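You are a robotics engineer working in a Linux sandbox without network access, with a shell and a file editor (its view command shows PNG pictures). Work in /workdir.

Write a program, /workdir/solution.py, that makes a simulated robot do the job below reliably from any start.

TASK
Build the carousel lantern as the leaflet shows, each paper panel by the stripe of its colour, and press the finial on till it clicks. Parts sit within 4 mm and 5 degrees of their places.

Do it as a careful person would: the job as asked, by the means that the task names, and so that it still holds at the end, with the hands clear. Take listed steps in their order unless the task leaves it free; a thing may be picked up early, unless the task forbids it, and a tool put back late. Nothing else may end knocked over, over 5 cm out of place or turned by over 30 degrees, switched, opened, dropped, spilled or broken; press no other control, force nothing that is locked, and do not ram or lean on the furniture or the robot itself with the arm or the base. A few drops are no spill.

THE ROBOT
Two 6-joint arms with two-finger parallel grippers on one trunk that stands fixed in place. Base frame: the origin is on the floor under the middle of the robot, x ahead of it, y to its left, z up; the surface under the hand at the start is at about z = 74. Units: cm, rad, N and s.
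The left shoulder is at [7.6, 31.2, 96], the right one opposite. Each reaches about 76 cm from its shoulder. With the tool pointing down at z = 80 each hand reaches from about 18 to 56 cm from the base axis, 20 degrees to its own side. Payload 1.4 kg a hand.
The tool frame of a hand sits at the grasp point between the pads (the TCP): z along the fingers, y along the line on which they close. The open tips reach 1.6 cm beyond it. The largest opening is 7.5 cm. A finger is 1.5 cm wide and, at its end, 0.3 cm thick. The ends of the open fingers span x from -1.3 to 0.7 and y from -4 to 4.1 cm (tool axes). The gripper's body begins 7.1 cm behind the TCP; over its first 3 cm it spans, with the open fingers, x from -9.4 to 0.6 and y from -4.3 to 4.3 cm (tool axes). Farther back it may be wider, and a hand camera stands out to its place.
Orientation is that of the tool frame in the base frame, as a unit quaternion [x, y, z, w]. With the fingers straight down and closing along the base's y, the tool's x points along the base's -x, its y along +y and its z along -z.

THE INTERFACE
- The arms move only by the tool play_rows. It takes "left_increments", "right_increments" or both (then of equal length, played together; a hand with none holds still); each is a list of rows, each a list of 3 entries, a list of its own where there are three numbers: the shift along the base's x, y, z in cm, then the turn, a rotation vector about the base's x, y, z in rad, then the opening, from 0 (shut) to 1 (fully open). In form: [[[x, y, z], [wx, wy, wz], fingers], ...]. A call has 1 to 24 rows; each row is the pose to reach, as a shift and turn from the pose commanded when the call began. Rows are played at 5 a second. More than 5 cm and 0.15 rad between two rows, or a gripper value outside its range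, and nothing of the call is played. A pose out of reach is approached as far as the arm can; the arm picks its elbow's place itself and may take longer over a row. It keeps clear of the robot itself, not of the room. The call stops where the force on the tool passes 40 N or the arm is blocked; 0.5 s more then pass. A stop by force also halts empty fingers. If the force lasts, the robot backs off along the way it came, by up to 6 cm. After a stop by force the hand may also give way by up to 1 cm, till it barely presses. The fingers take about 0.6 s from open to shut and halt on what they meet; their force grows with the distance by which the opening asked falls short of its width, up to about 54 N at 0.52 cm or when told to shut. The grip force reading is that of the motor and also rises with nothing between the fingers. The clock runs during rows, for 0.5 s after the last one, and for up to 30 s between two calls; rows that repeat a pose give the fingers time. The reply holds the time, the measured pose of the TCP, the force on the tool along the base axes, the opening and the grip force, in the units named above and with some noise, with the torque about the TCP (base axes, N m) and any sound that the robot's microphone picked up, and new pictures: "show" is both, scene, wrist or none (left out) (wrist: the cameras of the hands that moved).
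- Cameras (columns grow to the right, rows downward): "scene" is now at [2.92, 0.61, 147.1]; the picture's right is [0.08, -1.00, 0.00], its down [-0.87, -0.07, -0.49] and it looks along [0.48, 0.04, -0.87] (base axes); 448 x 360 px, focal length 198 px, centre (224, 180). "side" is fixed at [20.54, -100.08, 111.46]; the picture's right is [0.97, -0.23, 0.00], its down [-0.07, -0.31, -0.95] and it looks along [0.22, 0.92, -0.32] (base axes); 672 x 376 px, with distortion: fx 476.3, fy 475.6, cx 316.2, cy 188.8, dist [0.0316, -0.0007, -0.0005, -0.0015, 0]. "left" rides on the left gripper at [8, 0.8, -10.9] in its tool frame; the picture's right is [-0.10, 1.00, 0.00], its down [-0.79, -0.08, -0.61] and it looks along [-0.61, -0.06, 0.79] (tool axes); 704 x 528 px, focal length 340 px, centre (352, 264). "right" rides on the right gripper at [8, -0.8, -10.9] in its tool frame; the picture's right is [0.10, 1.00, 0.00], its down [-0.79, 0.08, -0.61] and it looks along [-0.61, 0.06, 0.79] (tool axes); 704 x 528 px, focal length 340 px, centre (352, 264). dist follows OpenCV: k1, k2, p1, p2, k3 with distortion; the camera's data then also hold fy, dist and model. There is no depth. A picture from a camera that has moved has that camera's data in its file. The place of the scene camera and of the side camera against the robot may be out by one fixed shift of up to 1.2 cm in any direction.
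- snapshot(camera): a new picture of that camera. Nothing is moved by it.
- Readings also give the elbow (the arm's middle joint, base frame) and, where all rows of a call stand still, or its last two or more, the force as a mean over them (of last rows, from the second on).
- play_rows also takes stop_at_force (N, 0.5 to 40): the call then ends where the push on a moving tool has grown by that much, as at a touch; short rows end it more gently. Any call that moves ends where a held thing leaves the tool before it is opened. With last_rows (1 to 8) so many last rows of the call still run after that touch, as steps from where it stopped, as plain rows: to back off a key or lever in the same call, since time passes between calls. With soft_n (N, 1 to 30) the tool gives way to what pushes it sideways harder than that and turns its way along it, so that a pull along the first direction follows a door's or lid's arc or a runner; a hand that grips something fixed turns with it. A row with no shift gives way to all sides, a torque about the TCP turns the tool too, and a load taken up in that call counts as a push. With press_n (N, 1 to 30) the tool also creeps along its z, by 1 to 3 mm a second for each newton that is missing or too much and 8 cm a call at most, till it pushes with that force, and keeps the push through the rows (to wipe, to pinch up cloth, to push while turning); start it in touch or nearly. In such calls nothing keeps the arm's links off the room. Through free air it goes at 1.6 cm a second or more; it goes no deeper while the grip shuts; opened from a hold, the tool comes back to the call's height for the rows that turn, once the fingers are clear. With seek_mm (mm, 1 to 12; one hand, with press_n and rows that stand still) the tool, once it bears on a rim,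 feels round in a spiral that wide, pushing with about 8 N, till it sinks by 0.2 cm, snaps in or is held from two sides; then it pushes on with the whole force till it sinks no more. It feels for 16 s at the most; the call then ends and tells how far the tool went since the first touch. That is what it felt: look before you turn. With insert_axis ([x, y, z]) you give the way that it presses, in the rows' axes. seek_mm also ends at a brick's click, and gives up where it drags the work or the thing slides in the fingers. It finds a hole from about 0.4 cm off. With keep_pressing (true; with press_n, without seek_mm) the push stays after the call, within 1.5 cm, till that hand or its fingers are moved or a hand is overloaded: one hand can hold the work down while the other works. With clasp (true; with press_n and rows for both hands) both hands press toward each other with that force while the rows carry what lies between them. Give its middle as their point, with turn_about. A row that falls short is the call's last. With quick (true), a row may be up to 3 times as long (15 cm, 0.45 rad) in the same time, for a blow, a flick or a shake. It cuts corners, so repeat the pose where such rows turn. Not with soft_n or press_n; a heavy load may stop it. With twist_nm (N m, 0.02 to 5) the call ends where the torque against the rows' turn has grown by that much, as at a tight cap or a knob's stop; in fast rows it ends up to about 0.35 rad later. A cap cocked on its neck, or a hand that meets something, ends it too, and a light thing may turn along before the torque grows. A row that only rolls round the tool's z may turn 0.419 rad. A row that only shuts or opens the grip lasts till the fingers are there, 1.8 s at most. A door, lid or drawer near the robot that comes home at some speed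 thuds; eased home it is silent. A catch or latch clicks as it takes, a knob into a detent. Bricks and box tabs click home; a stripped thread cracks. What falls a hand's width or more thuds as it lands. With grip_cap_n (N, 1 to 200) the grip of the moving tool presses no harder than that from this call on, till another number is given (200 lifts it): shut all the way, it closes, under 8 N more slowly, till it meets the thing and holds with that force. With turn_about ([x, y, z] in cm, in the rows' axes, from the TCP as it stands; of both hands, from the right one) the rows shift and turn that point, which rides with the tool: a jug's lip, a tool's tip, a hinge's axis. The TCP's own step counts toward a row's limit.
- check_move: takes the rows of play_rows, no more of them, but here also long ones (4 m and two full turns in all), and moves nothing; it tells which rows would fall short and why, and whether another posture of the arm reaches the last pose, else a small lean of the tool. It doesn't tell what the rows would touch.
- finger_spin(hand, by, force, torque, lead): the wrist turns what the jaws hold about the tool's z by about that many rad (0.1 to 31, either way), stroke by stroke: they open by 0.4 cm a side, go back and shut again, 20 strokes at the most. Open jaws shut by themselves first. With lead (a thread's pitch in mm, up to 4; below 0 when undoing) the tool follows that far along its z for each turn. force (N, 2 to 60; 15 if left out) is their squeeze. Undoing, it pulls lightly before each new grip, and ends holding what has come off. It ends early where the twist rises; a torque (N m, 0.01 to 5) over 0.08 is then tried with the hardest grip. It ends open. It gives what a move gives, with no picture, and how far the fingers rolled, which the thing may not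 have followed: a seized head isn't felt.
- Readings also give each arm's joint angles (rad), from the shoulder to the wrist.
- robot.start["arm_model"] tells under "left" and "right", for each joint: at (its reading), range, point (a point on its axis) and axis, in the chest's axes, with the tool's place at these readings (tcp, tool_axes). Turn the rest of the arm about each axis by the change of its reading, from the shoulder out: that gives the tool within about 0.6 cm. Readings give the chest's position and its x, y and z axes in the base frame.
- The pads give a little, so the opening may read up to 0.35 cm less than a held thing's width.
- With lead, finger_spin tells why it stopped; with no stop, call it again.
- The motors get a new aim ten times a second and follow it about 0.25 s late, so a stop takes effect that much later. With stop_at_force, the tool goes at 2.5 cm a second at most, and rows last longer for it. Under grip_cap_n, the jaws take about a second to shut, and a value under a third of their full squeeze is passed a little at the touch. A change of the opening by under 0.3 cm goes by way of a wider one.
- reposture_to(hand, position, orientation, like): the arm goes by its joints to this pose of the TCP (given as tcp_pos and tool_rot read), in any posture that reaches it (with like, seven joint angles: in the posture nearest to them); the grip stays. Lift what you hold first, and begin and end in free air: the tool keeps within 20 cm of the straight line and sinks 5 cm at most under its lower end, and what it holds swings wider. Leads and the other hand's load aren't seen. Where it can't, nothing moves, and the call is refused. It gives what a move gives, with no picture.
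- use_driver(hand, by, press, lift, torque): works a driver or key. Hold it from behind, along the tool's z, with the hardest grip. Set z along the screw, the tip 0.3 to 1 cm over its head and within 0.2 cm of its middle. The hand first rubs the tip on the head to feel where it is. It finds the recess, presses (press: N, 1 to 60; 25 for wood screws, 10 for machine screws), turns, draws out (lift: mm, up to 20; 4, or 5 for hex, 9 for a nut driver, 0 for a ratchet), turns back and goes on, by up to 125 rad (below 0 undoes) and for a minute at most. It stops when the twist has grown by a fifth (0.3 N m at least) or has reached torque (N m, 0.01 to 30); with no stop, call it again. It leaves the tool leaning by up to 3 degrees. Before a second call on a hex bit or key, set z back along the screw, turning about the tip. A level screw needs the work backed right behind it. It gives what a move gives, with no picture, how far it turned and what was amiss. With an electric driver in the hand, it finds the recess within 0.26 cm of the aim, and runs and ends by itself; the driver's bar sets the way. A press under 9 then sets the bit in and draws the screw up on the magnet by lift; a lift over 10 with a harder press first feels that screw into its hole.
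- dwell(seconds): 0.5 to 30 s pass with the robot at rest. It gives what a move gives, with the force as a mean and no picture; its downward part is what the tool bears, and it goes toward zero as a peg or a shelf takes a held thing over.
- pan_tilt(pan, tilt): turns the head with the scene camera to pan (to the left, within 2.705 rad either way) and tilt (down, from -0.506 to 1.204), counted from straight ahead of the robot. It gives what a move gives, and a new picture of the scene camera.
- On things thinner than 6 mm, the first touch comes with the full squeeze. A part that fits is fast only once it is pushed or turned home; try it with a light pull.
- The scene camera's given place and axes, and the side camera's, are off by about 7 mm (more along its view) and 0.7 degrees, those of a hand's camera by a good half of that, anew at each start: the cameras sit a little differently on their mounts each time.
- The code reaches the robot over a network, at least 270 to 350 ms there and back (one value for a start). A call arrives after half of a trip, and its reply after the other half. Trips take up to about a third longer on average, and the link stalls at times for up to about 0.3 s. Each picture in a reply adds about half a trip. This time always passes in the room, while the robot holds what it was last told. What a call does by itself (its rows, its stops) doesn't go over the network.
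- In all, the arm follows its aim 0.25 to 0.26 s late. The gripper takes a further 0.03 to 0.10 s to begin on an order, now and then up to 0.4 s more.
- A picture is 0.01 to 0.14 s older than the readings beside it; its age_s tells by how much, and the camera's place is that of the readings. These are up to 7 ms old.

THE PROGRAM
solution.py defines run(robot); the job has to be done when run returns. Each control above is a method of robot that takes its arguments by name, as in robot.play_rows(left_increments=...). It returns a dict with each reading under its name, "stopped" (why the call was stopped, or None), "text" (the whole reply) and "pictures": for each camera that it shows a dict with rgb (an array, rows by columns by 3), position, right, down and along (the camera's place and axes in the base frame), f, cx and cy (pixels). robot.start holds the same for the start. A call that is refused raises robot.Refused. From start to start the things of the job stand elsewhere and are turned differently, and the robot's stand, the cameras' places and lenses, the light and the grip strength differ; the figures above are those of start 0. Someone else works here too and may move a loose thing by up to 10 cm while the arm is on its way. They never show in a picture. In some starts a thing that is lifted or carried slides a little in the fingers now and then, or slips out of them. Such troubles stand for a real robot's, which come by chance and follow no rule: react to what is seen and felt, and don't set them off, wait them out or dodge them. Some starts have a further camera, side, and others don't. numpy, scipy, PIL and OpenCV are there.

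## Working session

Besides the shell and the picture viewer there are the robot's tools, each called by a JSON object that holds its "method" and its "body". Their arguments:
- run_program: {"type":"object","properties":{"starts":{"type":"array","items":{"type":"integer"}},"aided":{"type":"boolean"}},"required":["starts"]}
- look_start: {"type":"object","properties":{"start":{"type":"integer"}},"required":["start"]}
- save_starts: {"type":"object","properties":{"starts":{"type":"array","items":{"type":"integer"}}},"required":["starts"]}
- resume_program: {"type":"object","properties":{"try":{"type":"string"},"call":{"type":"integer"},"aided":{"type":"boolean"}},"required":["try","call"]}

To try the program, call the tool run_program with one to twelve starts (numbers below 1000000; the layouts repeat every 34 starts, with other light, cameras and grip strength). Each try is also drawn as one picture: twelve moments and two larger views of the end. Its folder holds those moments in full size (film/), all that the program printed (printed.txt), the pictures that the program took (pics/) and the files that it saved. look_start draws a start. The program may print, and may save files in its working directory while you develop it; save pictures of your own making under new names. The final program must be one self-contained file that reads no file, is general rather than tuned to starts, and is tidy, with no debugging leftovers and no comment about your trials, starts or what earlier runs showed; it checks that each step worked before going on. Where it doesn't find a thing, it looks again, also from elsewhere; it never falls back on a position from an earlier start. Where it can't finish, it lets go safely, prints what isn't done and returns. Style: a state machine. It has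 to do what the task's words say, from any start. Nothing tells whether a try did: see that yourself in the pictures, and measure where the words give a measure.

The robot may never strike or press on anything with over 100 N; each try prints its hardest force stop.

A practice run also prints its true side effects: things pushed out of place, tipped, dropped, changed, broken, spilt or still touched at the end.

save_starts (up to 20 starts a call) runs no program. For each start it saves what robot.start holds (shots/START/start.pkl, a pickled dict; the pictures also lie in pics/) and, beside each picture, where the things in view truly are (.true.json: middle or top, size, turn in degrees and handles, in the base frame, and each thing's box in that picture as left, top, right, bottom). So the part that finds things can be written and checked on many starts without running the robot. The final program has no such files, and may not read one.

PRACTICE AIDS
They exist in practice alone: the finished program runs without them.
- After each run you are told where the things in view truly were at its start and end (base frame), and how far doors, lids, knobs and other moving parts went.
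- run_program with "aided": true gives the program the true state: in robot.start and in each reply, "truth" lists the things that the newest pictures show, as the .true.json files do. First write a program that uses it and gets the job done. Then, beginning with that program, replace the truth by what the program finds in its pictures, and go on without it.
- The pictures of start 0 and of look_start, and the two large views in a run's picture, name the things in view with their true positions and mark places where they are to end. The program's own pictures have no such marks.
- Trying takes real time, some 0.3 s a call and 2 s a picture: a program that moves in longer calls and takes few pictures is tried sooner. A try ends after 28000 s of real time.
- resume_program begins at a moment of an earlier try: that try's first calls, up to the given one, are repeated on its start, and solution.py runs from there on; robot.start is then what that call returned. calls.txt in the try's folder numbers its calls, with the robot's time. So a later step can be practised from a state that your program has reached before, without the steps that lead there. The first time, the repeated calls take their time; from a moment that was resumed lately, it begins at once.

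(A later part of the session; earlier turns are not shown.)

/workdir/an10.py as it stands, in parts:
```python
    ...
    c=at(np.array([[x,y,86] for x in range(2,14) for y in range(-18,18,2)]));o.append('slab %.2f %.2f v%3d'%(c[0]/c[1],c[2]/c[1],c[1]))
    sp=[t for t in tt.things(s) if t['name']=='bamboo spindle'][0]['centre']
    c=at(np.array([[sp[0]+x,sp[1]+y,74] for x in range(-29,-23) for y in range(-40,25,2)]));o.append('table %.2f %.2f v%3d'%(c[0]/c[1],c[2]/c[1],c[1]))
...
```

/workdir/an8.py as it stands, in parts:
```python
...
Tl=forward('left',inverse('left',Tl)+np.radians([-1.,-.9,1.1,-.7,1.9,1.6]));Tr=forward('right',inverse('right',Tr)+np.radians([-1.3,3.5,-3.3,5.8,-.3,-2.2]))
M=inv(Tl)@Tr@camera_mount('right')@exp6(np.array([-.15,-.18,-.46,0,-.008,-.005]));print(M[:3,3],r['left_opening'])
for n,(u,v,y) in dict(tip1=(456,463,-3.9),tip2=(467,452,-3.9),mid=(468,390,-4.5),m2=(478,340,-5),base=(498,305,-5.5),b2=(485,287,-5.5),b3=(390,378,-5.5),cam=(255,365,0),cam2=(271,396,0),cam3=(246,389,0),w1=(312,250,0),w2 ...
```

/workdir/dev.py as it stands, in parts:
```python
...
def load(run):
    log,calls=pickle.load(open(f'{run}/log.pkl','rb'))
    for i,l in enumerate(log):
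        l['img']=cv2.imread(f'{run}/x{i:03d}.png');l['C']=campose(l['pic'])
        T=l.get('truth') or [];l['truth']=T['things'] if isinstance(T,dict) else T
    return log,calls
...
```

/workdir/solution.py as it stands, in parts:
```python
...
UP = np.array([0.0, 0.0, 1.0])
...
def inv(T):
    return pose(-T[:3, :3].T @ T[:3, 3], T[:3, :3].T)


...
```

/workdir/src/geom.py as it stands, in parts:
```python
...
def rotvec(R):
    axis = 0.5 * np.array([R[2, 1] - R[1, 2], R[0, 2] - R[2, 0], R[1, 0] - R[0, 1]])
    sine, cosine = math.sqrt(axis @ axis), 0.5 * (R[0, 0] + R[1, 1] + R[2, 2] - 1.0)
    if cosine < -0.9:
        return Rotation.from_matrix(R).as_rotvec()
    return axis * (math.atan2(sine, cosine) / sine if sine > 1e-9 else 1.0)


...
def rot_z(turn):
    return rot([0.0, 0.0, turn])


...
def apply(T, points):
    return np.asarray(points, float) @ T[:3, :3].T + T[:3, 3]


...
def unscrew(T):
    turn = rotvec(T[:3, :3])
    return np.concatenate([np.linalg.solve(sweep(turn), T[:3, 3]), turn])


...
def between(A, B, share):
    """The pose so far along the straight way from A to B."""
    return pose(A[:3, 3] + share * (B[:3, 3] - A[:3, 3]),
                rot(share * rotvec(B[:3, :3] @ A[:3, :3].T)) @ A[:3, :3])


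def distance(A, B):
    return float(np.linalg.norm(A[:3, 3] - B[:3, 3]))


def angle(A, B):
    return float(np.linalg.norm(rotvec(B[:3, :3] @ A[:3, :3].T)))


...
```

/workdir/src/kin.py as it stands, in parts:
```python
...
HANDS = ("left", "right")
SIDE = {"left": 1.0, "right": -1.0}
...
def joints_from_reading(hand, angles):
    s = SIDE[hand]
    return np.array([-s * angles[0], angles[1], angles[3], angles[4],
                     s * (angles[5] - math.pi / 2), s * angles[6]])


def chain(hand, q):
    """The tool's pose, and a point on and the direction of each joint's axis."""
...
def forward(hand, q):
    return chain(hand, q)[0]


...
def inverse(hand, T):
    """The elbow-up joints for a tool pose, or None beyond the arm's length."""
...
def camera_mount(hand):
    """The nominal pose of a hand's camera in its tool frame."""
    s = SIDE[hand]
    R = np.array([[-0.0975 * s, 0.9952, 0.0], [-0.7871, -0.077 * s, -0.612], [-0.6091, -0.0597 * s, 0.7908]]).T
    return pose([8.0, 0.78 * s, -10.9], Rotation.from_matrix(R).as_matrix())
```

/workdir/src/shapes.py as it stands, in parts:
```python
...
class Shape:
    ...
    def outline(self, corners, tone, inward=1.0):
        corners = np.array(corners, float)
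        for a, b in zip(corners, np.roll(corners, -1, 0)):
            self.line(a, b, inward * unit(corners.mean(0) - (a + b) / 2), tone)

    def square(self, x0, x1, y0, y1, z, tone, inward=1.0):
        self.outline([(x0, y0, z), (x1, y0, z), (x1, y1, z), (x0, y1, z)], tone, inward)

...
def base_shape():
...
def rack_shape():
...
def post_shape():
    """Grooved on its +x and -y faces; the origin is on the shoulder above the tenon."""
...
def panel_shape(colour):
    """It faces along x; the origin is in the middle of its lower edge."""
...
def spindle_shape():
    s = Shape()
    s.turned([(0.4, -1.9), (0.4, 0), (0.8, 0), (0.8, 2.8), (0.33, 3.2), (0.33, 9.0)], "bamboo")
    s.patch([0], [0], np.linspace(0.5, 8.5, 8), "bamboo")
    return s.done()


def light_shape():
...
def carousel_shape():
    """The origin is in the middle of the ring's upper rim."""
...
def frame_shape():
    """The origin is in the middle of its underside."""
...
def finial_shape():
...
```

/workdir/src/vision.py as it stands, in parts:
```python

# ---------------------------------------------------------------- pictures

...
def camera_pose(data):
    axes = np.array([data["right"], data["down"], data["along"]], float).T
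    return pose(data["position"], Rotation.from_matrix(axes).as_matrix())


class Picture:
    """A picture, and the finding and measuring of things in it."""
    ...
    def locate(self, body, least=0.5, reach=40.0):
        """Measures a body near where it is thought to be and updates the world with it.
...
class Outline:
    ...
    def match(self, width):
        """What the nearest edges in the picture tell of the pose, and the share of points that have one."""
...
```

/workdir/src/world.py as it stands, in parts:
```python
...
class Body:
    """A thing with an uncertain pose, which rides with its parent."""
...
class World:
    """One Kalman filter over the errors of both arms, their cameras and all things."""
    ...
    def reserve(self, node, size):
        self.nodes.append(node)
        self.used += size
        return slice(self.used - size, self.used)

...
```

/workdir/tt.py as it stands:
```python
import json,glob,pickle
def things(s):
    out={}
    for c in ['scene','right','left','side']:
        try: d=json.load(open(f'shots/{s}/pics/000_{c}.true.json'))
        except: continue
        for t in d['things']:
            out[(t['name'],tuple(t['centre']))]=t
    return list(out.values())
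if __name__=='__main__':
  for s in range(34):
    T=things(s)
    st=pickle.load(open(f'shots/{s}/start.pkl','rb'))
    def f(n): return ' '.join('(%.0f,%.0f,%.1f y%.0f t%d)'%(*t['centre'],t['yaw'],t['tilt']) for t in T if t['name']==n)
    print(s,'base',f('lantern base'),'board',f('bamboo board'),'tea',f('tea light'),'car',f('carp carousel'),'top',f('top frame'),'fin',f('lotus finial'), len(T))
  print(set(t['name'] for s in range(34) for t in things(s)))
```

```bash
cd /workdir && cat > src/arm.py <<'EOF'


# ---------------------------------------------------------------- one arm

OPEN = 7.5
BACKLASH = np.array([3.6, 1.4, 0.4, 0.4, 1.9, 1.0]) * 1e-3
FRICTION = np.array([7.0, 21.0, 16.0, 14.0, 10.0, 9.0]) * 1e-3      # how far a joint trails its aim
JERK = np.array([1.8, 2.0, 2.5, 2.5, 2.5, 2.2]) * 1e-3              # how far it is off after a small step
SAG = np.array([1.0, 2.0, 4.0, 12.0]) * 1e-3
SLACK = 1.5e-3


def finger_balls():
    """Balls that fill a finger whose pad is the plane y = 0."""
    rows = []
    for z, radius in ((1.38, 0.22), (0.95, 0.22), (0.5, 0.25), (0.0, 0.25), (-0.5, 0.28), (-1.1, 0.35),
                      (-1.8, 0.5), (-2.7, 0.7), (-3.8, 0.95), (-5.0, 1.1), (-6.1, 1.15)):
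        far = np.interp(z, (-5.1, -4.1, -1.8, 0.0, 1.6), (-9.5, -6.3, -3.2, -1.5, -0.6)) + radius
        count = int((0.7 - radius - far) / (1.5 * radius)) + 2
        rows += [(x, radius, z, radius) for x in np.linspace(far, 0.7 - radius, count)]
    return np.array(rows)


FINGER_BALLS = finger_balls()
PALM_BALLS = np.array([(x, y, -8.4, 1.5) for x in (-0.9, -3.2, -5.6, -7.9) for y in (-3.2, -1.1, 1.1, 3.2)]
                      + [(-4.4, 0, -11.5, 3.2), (-4.4, 0, -14.5, 3.1), (-4.4, 0, -17.5, 3.1)]
                      + [(x, 0, -13.2 + 0.1 * x, 0.9) for x in (0.0, 1.7, 3.4, 5.1)])


def gravity_torques(hand, q):
    _, p, axes = chain(hand, q)
    centres = np.array([(p[1] + p[2]) / 2, (p[2] + p[3]) / 2, (p[3] + p[4]) / 2, p[4] - 5.3 * axes[5]])
    weights = np.array([1.5, 1.0, 0.45, 1.2]) * 0.0981
    levers = [weights[j - 1:] @ (centres[j - 1:] - p[j]) for j in range(1, 5)]
    return np.array([lever[0] * axis[1] - lever[1] * axis[0] for lever, axis in zip(levers, axes[1:])])


def moved_balls(T, balls):
    return np.column_stack([apply(T, balls[:, :3]), balls[:, 3]])


class Arm:
    """What an arm's readings mean, and how to aim it so that it truly arrives."""

    def __init__(self, rig, hand):
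        self.rig, self.world, self.hand = rig, rig.world, hand
        self.world.arms.append(self)
        self.slots = self.world.reserve(self, 22)
        self.errors = np.concatenate([np.zeros(6), SAG, BACKLASH, np.zeros(6)])
        sigma = np.concatenate([[0.025, 0.035, 0.035, 0.05, 0.04, 0.05], [0.002, 0.002, 0.004, 0.008],
                                0.25 * BACKLASH + 2e-4, [SLACK] * 6])
        self.world.covariance[self.slots, self.slots] = np.diag(sigma ** 2)
        self.camera = Body(self.world, hand + " camera")
        self.world.put(self.camera, camera_mount(hand), [0.25, 0.25, 0.5, 0.008, 0.008, 0.008], self)
        self.read = self.joints_in(rig.robot.start)
        self.aim = self.read.copy()
        self.play, self.lean = np.zeros(6), np.zeros(6)
        self.lag = np.column_stack([[0, -0.004, 0, 0, 0, 0], FRICTION])
        self.lag_doubt = np.array([np.diag([0.3 * f, 0.25 * f]) ** 2 for f in FRICTION])
        self.grip, self.opening, self.held = OPEN, OPEN, None
        self.refresh()

    # ---- as a node of the world

    def basis(self, q, play):
        G = np.zeros((6, 22))
        G[:, :6] = G[:, 16:] = np.eye(6)
        G[1:5, 6:10] = np.diag(gravity_torques(self.hand, q))
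        G[:, 10:16] = -np.diag(play)
        return G

    def refresh(self):
        G = self.basis(self.read, self.play)
        self.joints = self.read + G @ self.errors
        self.tool, points, axes = chain(self.hand, self.joints)
        self.twists = np.vstack([np.cross(points, axes).T, axes.T]) @ G

    def pose(self):
        return self.tool

    def jacobian(self):
        J = np.zeros((6, STATE_SIZE))
        J[:, self.slots] = self.twists
        return J

    def correct(self, step):
        self.errors += step[self.slots]
        self.refresh()

    def hand_balls(self, opening):
        fingers = [(FINGER_BALLS + [0, opening / 2, 0, 0]) * [1, side, 1, 1] for side in (-1, 1)]
        return np.vstack(fingers + [PALM_BALLS, [8.3, 0.8 * SIDE[self.hand], -12.2, 2.0]])

    def balls(self, q=None, local=None):
        """Balls that fill the arm, and those given in the tool's frame, with these joints."""
        T, p, axes = chain(self.hand, self.joints if q is None else q)
        links = [(*(p[1] + share * (p[2] - p[1])), 4.5) for share in (0.5, 0.75, 1.0)]
        links += [(*(p[3] + share * (p[2] + 5.0 * UP - p[3])), 4.2) for share in (0.0, 0.2, 0.4, 0.6, 0.8, 1.0)]
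        links.append((*(p[4] + 7.0 * axes[4] + 0.3 * (p[3] - p[4])), 4.6))
        return np.vstack([moved_balls(T, self.hand_balls(self.opening) if local is None else local), links])

    # ---- readings

    def joints_in(self, reply):
        """The joints as read, from all that a reply tells of them."""
        q = joints_from_reading(self.hand, reply[self.hand + "_joint angles"])
        T = forward(self.hand, q)
        turn = Rotation.from_quat(reply[self.hand + "_tool_rot"]).as_matrix()
        miss = np.concatenate([reply[self.hand + "_tcp_pos"] - T[:3, 3], rotvec(turn @ T[:3, :3].T)])
        trust = np.repeat([1 / 0.015, 1 / 0.0014], 3)
        J = jacobian(self.hand, q) * trust[:, None]
        return q + np.linalg.solve(J.T @ J + np.eye(6) / 0.0012 ** 2, J.T @ (miss * trust))

    def note(self, read, play=None):
        """Takes in a new reading; what the model cannot explain fades as the arm moves on."""
        change = read - self.read
        self.play = np.clip(self.play + change / BACKLASH, -1, 1) if play is None else play
        keep = math.exp(-np.abs(change).max() / 0.3)
        slack = slice(self.slots.stop - 6, self.slots.stop)
        P = self.world.covariance
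        P[slack] *= keep
        P[:, slack] *= keep
        P[slack, slack] += np.diag((1 - keep ** 2) * SLACK ** 2 + np.minimum(0.15 * np.abs(change), 5e-4) ** 2)
        self.errors[16:] *= keep
        self.read = read
        self.refresh()

    def learn_lag(self, moved):
        for j in np.flatnonzero(moved):
            h, P = np.array([1.0, self.lean[j]]), self.lag_doubt[j]
            gain = P @ h / (h @ P @ h + JERK[j] ** 2)
            miss = self.aim[j] - self.read[j] - h @ self.lag[j]
            self.lag[j] += gain * np.clip(miss, -FRICTION[j], FRICTION[j])
            self.lag_doubt[j] = P - np.outer(gain, h @ P)

    def lose_aim(self):
        """After a stop the robot holds where it is, which is known only to within the friction."""
        self.aim = self.read.copy()
        self.lag_doubt[:, 0, 0] += FRICTION ** 2

    # ---- moving

    def send(self, aims, **options):
        """Plays rows that aim at these joints; false if the arm was stopped or fell short."""
        for k in range(0, len(aims), 24):
            start = forward(self.hand, self.aim)
            poses = [forward(self.hand, q) for q in aims[k:k + 24]]
            rows = [[(T[:3, 3] - start[:3, 3]).tolist(), rotvec(T[:3, :3] @ start[:3, :3].T).tolist(),
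                     self.grip / OPEN] for T in poses]
            reply = self.rig.call("play_rows", **{self.hand + "_increments": rows}, **options)
            self.aim = aims[k:k + 24][-1].copy()
            self.reply = reply
            if reply["stopped"] or np.abs(self.aim - self.joints_in(reply)).max() > 0.25:
                self.note(self.joints_in(reply))
                self.lose_aim()
                return False
        return True

    def in_steps(self, aims):
        """The same aims, with rows put in between where one would be too long."""
        rows, last = [], self.aim
        for q in aims:
            A, B = forward(self.hand, last), forward(self.hand, q)
            count = int(max(distance(A, B) / 4.8, angle(A, B) / 0.144)) + 1
            rows += [last + (q - last) * (k + 1) / count for k in range(count)]
            last = q
        return rows

    def follow(self, path, rest=1, free=True):
        """Takes the true joints along a path, a row for each point, leading each joint by its friction."""
        aims, last, play = [], self.joints, self.play.copy()
        edge, stretch = last.copy(), np.zeros(6)
        for q in path:
            going = np.abs(q - edge) > 0.0015
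            lean = np.where(going, np.sign(q - edge), self.lean)
            stretch = np.where(lean == self.lean, stretch, 0.0) + np.abs(q - last)
            edge = np.where(going, q, edge)
            play, self.lean, last = np.where(going, lean, play), lean, q
            aims.append(q - self.basis(q, play) @ self.errors + self.lag[:, 0] + self.lag[:, 1] * lean)
        before = self.read
        if not self.send(self.in_steps(aims) + [aims[-1]] * rest):
            return False
        read = self.joints_in(self.reply)
        self.note(read, np.where(stretch > 0.012, play, np.clip(self.play + (read - before) / BACKLASH, -1, 1)))
        self.lag_doubt += np.diag([1.0, 0.5]) * (FRICTION[:, None, None] * 0.25) ** 2 * np.abs(read - before).max()
        if free:
            self.learn_lag(stretch > 0.012)
        return True

    def line(self, goal, step=1.0, start=None):
        """The joints along a straight way of the tool, or None if it leaves the arm's reach."""
        start = self.tool if start is None else start
        count = int(max(distance(start, goal) / step, angle(start, goal) / (0.04 * step))) + 1
        path = [inverse(self.hand, between(start, goal, (k + 1) / count)) for k in range(count)]
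        return path if min(map(joint_margin, path)) > 0.0 else None

    def glide(self, goal, step=1.0, **options):
        path = self.line(goal, step)
        return path is not None and self.follow(path, **options)

    def nudge(self, change, free=True):
        """Moves some joints by small steps, and eases the push on the others so that they stay."""
        moving = np.abs(change) > 1e-5
        lean = np.where(moving, np.sign(change), self.lean)
        aim = self.read + change + BACKLASH * (lean - self.play) + self.lag[:, 0] + self.lag[:, 1] * lean
        further = self.aim + lean * np.minimum(np.abs(change), 0.002)
        aim = np.where((lean == self.lean) & ((further - aim) * lean > 0), further, aim)
        ease = 0.6 * self.lag[:, 1]
        calm = self.read + self.lag[:, 0] + np.clip(self.aim - self.read - self.lag[:, 0], -ease, ease)
        self.lean = lean
        aim = np.where(moving, aim, calm)
        if not self.send(self.in_steps([(self.aim + aim) / 2, aim]) + [aim]):
            return False
        self.note(self.joints_in(self.reply))
        if free:
            self.learn_lag(moving)
        return True

    def miss(self, point, goal, tolerance):
        """How far a frame that rides on the tool is from its goal, and what each joint does about it."""
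        here = self.tool @ point
        weigh = np.kron(np.eye(2), goal[:3, :3].T) / np.asarray(tolerance, float)[:, None]
        J = jacobian(self.hand, self.joints)
        J[:3] -= hat(here[:3, 3] - self.tool[:3, 3]) @ J[3:]
        return weigh @ np.concatenate([goal[:3, 3] - here[:3, 3], rotvec(goal[:3, :3] @ here[:3, :3].T)]), weigh @ J

    def settle(self, point, goal, tolerance, tries=8):
        """Steps the joints that help most until the frame is within the tolerance (in the goal's axes)."""
        for _ in range(tries):
            error, J = self.miss(point, goal, tolerance)
            if error @ error <= 1.0:
                return True
            best = None
            for used in itertools.product((0.0, 1.0), repeat=6):
                A = J * used
                change = np.linalg.solve(A.T @ A + np.eye(6) / 0.06 ** 2, A.T @ error)
                risk = np.square(A).sum(0) @ (JERK ** 2 + np.square(0.1 * change))
                cost = np.square(error - A @ change).sum() + risk + np.square(change / 0.06).sum()
                if any(used) and (best is None or cost < best[0]):
                    best = cost, change
            if not self.nudge(best[1]):
                return False
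        error, _ = self.miss(point, goal, tolerance)
        return error @ error <= 1.0

    def fingers(self, width, force=None):
        """Opens or shuts the grip to this width, with the arm at rest."""
        self.grip = min(width, OPEN)
        options = {} if force is None else {"grip_cap_n": force}
        if self.send([self.aim] * (4 if width == 0.0 else 2), **options):
            self.note(self.joints_in(self.reply))


class Rig:
    """The robot with its two arms and its cameras."""

    def __init__(self, robot):
        self.robot, self.world = robot, World()
        self.arms = [Arm(self, hand) for hand in HANDS]
        self.head = Body(self.world, "scene camera")
        self.heard = ""

    def call(self, name, **arguments):
        reply = getattr(self.robot, name)(**arguments)
        self.heard += " ".join(line for line in reply["text"].splitlines() if "click" in line)
        for arm in self.arms:
            arm.opening = float(reply[arm.hand + "_opening"])
            if arm.hand + "_increments" not in arguments:
                read = arm.joints_in(reply)
                if distance(forward(arm.hand, read), forward(arm.hand, arm.read)) > 0.06:
                    arm.note(read)
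        return reply

    def other(self, arm):
        return self.arms[1 - self.arms.index(arm)]

    def look(self, arm):
        data = self.robot.snapshot(camera=arm.hand)["pictures"][arm.hand]
        read = inverse(arm.hand, camera_pose(data) @ inv(camera_mount(arm.hand)))
        if read is not None and np.abs(read - arm.read).max() < 0.05:
            arm.note(read)
        rail = [(0.3, y, z) for y in np.linspace(-3, 3, 13) for z in (-7.6, -8.2, -8.8)]
        return Picture(self.world, arm.camera, data, apply(arm.tool, rail))

    def look_from_above(self):
        data = self.robot.snapshot(camera="scene")["pictures"]["scene"]
        self.world.put(self.head, camera_pose(data), [0.5, 0.5, 0.8, 0.012, 0.012, 0.012])
        slab = [(x, y, 86.0) for x in range(6, 15, 2) for y in range(-16, 17, 4)]
        return Picture(self.world, self.head, data, np.array(slab))
EOF
cat > off.py <<'EOF'
# offline helpers: load the modules, rebuild the world from truth, overlay drawing
import pickle,json,glob,sys,time
SRC=''.join(open(f'/workdir/src/{m}.py').read() for m in 'geom kin shapes world vision arm'.split())
exec(compile(SRC,'SRC','exec'))
exec(open('/workdir/src/debug.py').read())
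np.set_printoptions(precision=3,suppress=True,linewidth=170)
class Stub:
    def __init__(s,start): s.start=start
    def snapshot(s,camera): return {'pictures':{camera:s.pic}}
def loadlog(run):
    log,calls=pickle.load(open(f'{run}/log.pkl','rb'))
    for i,l in enumerate(log): l['pic']['rgb']=cv2.imread(f'{run}/x{i:03d}.png')[:,:,::-1]
    return log
def show(rig,l):
    for a in rig.arms:
        q=a.joints_in(l['read']);a.opening=l['read'][a.hand+'_opening']
        if abs(q-a.read).max()>.005: a.note(q,np.clip((inverse(a.hand,l['cmd'][a.hand])-q)/.004,-1,1))
    rig.robot.pic=l['pic'];return rig.look(rig.arms[HANDS.index(l['cam'])])
EOF
cat > src/debug.py <<'EOF'

def overlay(pic,bodies,sc=2,crop=None,text='',flip=True):
    im=cv2.resize((np.clip(pic.rgb[:,:,::-1],0,1)*255).astype(np.uint8),None,fx=sc,fy=sc,interpolation=cv2.INTER_CUBIC)
    U=[]
    for b in bodies:
        o=pic.outline(b,inv(pic.camera.pose())@b.pose())
        if len(o.uv)==0: continue
        o.match(.7);U.append(o.uv)
        for (u,v),m,s,w,st in zip((o.uv+.5)*sc,o.miss,o.sure,o.weight,o.step):
            c=(255,255,255) if w<.5*min(st,5) else (255,255,0) if abs(m)<.9 and s>.5 else (255,0,255)
            im[int(v),int(u)]=c
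            if sc<=2: im[int(v),min(int(u)+1,im.shape[1]-1)]=c
    if crop=='auto' and U:
        U=np.vstack(U);lo=np.maximum(U.min(0)-15,0).astype(int);hi=(U.max(0)+15).astype(int);crop=(*lo,*hi)
    if crop is not None and crop!='auto': im=im[int(crop[1]*sc):int(crop[3]*sc),int(crop[0]*sc):int(crop[2]*sc)]
    if flip: im=im[::-1,::-1]
    im=np.ascontiguousarray(im);cv2.putText(im,text,(3,12),0,.45,(0,255,255),1)
    return im
def tile(ims,out,W=1800):
    rows=[[]];w=0
    for i in ims:
        if w+i.shape[1]>W and rows[-1]: rows.append([]);w=0
        rows[-1].append(i);w+=i.shape[1]
    R=[]
    for r in rows:
        H=max(i.shape[0] for i in r);R.append(np.hstack([cv2.copyMakeBorder(i,0,H-i.shape[0],0,2,0) for i in r]))
    W=max(r.shape[1] for r in R);cv2.imwrite(out,np.vstack([cv2.copyMakeBorder(r,0,2,0,W-r.shape[1],0) for r in R]))
def from_truth(world,things):
    B={};g=lambda n:[t for t in things if t['name']==n]
    def mk(name,shape,T,sig,parent=None):
        b=B[name]=Body(world,name,shape);world.put(b,T,sig,parent);return b
    P=lambda t,z,dy=90:pose([*t['centre'][:2],z],rot_z((t['yaw']+dy)*DEGREE))
    mk('base',base_shape(),P(g('lantern base')[0],BASE_TOP),[.1,.1,.005,1e-4,1e-4,.01])
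    sp=g('bamboo spindle')[0];R=P(sp,BOARD_TOP)@pose([-8.7,11.5,0])
    rack=mk('rack',rack_shape(),R,[.3,.3,.02,1e-3,1e-3,.02])
    for k in range(4):
        mk(f'post{k}',post_shape(),pose([-8.7+5.8*k,BAR_Y,BAR_TOP]),[.04,.04,.03,.004,.004,.02],rack)
        mk(RACK_ORDER[k],panel_shape(RACK_ORDER[k]),pose([-8.7+5.8*k,8.5,0]),[.08,.1,.02,.002,.03,.01],rack)
    mk('spindle',spindle_shape(),pose([8.7,-11.5,2.0]),[.04,.04,.1,.005,.005,.001],rack)
    for k,t in enumerate(g('tea light')): mk(f'light{k}',light_shape(),P(t,t['centre'][2]-.9),[.2,.2,.1,.003+t['tilt']*.012,.003+t['tilt']*.012,.001])
    for t in g('carp carousel'): mk('carousel',carousel_shape(),P(t,t['centre'][2]+.9),[.2,.2,.3,.06,.06,.001])
    for t in g('top frame'): mk('frame',frame_shape(),P(t,75.7),[.2,.2,.2,.04,.04,.02])
    for t in g('lotus finial'): mk('finial',finial_shape(),P(t,t['centre'][2]-2),[.2,.2,.1,.005,.005,.001])
    return B
EOF
cat > t1.py <<'EOF'
exec(open('off.py').read())
import tt
for s in (0,2,10):
    rig=Rig(Stub(pickle.load(open(f'shots/{s}/start.pkl','rb'))));B=from_truth(rig.world,tt.things(s))
    log=loadlog(f'runs/005_start{s}');out=[];t0=time.time()
    for l in log:
        p=show(rig,l);M=inv(p.camera.pose())@B['base'].pose();f=p.locate(B['base'],.4);d=unscrew(inv(M)@inv(p.camera.pose())@B['base'].pose())
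        out.append('%s%.2f/%.1f'%(l['cam'][0],f or 0,10*np.linalg.norm(d[:3])))
    print(s,' '.join(out),'%.2fs'%((time.time()-t0)/len(log)))
    for a in rig.arms: print(np.degrees(a.errors[:6]).round(1),(a.errors[6:16]*1e3).round(1),unscrew(inv(camera_mount(a.hand))@a.camera.local))
EOF
python t1.py
```

```text
0 r0.92/24.1 r0.98/7.4 r0.88/2.1 r0.97/8.2 r0.91/1.4 r0.92/3.5 r0.86/2.3 r0.79/2.1 r0.89/2.7 r0.93/1.8 r0.97/1.0 r0.92/0.6 r0.77/4.1 r0.97/2.3 r0.73/1.6 r0.70/1.8 r0.99/1.2 r0.84/3.0 r0.97/1.0 r0.98/0.8 r0.83/1.7 r0.99/1.3 r0.96/0.2 r0.96/0.2 r0.96/0.2 r0.96/0.2 r0.96/1.3 r0.96/0.6 r0.96/0.1 r0.96/0.4 r0.96/0.6 r0.96/0.6 r0.97/0.3 r0.96/0.7 r0.96/0.2 r0.96/0.2 r0.96/0.2 r0.96/0.2 r0.96/0.5 r0.96/0.3 r0.96/0.4 r0.96/0.2 r0.96/0.2 r0.95/0.3 r0.96/0.3 r0.96/0.4 r0.96/0.3 l0.93/19.6 l0.97/2.4 l0.90/4.2 l0.89/0.7 l0.89/0.7 l0.96/0.9 l0.95/1.9 l0.89/1.0 l0.92/1.0 l0.88/0.7 l0.97/1.7 l0.93/1.5 l0.93/2.3 l0.92/0.8 l0.95/1.1 l0.90/0.5 l0.95/1.2 l0.93/1.7 l0.97/1.6 l0.97/0.5 l0.92/1.7 l0.89/1.1 l0.93/0.8 0.11s
[-2.4 -0.9 -0.  -0.5  2.1  1.7] [ 1.2  0.3  5.3 11.7  4.   1.4  0.4  0.3  1.9  1.2] [-0.052 -0.053  0.058 -0.002 -0.003 -0.002]
[-1.8  1.  -1.7  4.9 -0.4 -2.1] [-0.8  4.1  2.5  9.9  3.7  1.5  0.5  0.4  1.4  1.1] [-0.045 -0.008 -0.765 -0.001 -0.009 -0.003]
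2 r0.86/12.1 r0.99/6.5 r0.86/1.1 r0.97/0.9 r0.97/0.4 r0.92/1.4 r0.85/0.9 r0.77/0.8 r0.84/0.8 r0.88/1.1 r0.98/0.7 r0.90/0.6 r0.76/1.6 r0.99/2.3 r0.73/1.6 r0.70/0.6 r0.96/0.9 r0.88/1.0 r0.98/0.7 r0.99/0.3 r0.84/0.4 r0.99/2.0 r0.98/0.3 r0.98/0.7 r0.98/0.7 r0.96/0.3 r0.98/0.5 r0.97/0.2 r0.93/0.4 r0.94/0.9 r0.96/0.7 r0.98/0.5 r0.97/0.4 r0.97/0.4 r0.92/0.4 r0.97/0.2 r0.94/0.3 r0.98/0.2 r0.97/0.4 r0.98/0.1 r0.98/0.6 r0.98/0.1 r0.98/0.4 r0.98/0.2 r0.98/0.5 r0.97/0.1 r0.98/0.1 l0.99/5.8 l0.90/5.3 l0.93/0.7 l0.98/2.0 l0.94/1.3 l1.00/0.6 l0.99/1.6 l0.99/1.9 l0.97/0.5 l0.89/1.5 l0.94/1.7 l0.94/0.8 l0.94/1.7 l0.97/0.5 l0.95/1.3 l0.98/0.8 l0.94/1.0 l0.99/0.9 l1.00/2.8 l0.95/0.8 l0.94/0.8 l0.97/0.7 l0.96/1.2 0.12s
[ 0.4  0.3 -0.6  0.8 -1.1 -6. ] [ 0.5  1.5  2.4 12.9  2.9  1.3  0.4  0.3  1.4  1.3] [ 0.298  0.084 -0.018 -0.006 -0.    -0.002]
[-0.4 -0.6  0.2  0.1  0.9 -1.4] [0.6 0.8 5.4 9.7 3.1 1.  0.4 0.2 1.3 0.8] [-0.067 -0.076 -0.78   0.004  0.001  0.004]
10 r0.90/6.8 r0.98/2.4 r0.89/1.6 r0.96/1.6 r0.93/1.7 r0.86/1.9 r0.84/0.9 r0.73/2.2 r0.86/1.7 r0.91/0.9 r0.97/2.0 r0.89/0.6 r0.96/1.3 r0.71/1.3 r0.70/2.4 r0.97/1.5 r0.81/2.1 r0.97/1.1 r0.98/0.3 r0.84/2.1 r0.99/2.2 r0.66/0.9 r0.98/0.6 r0.97/0.2 r0.98/1.0 r0.97/0.2 r0.97/0.8 r0.97/0.3 r0.97/0.3 r0.97/0.1 r0.97/0.8 r0.97/0.7 r0.97/0.7 r0.97/0.4 r0.97/0.9 r0.97/0.4 r0.97/0.2 r0.97/0.8 r0.97/0.7 r0.97/0.3 r0.97/0.2 r0.97/0.4 r0.98/0.1 r0.97/0.5 r0.97/0.2 r0.97/0.4 r0.97/0.3 l0.93/16.5 l0.98/8.2 l0.94/1.8 l0.92/2.4 l0.93/0.3 l0.96/1.1 l0.95/0.9 l0.96/1.8 l0.97/1.5 l0.95/0.2 l0.93/0.5 l0.99/1.6 l0.93/0.7 l0.92/1.7 l0.98/1.2 l0.96/1.3 l0.95/0.8 l0.95/1.5 l0.99/1.2 l0.96/0.6 l0.92/0.5 l0.95/0.1 l0.94/0.6 0.11s
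[ 1.2 -0.5 -0.   1.  -3.6 -2. ] [ 0.9  0.9  5.3 12.7  3.6  1.6  0.4  0.3  1.8  1. ] [-0.143  0.019  0.774 -0.008 -0.007 -0.002]
[-0.2 -0.7  0.2  0.2  0.3  2.6] [0.5 1.8 5.3 8.1 3.  1.5 0.3 0.2 0.7 0.9] [-0.134  0.009  0.295  0.001  0.007  0.006]
```

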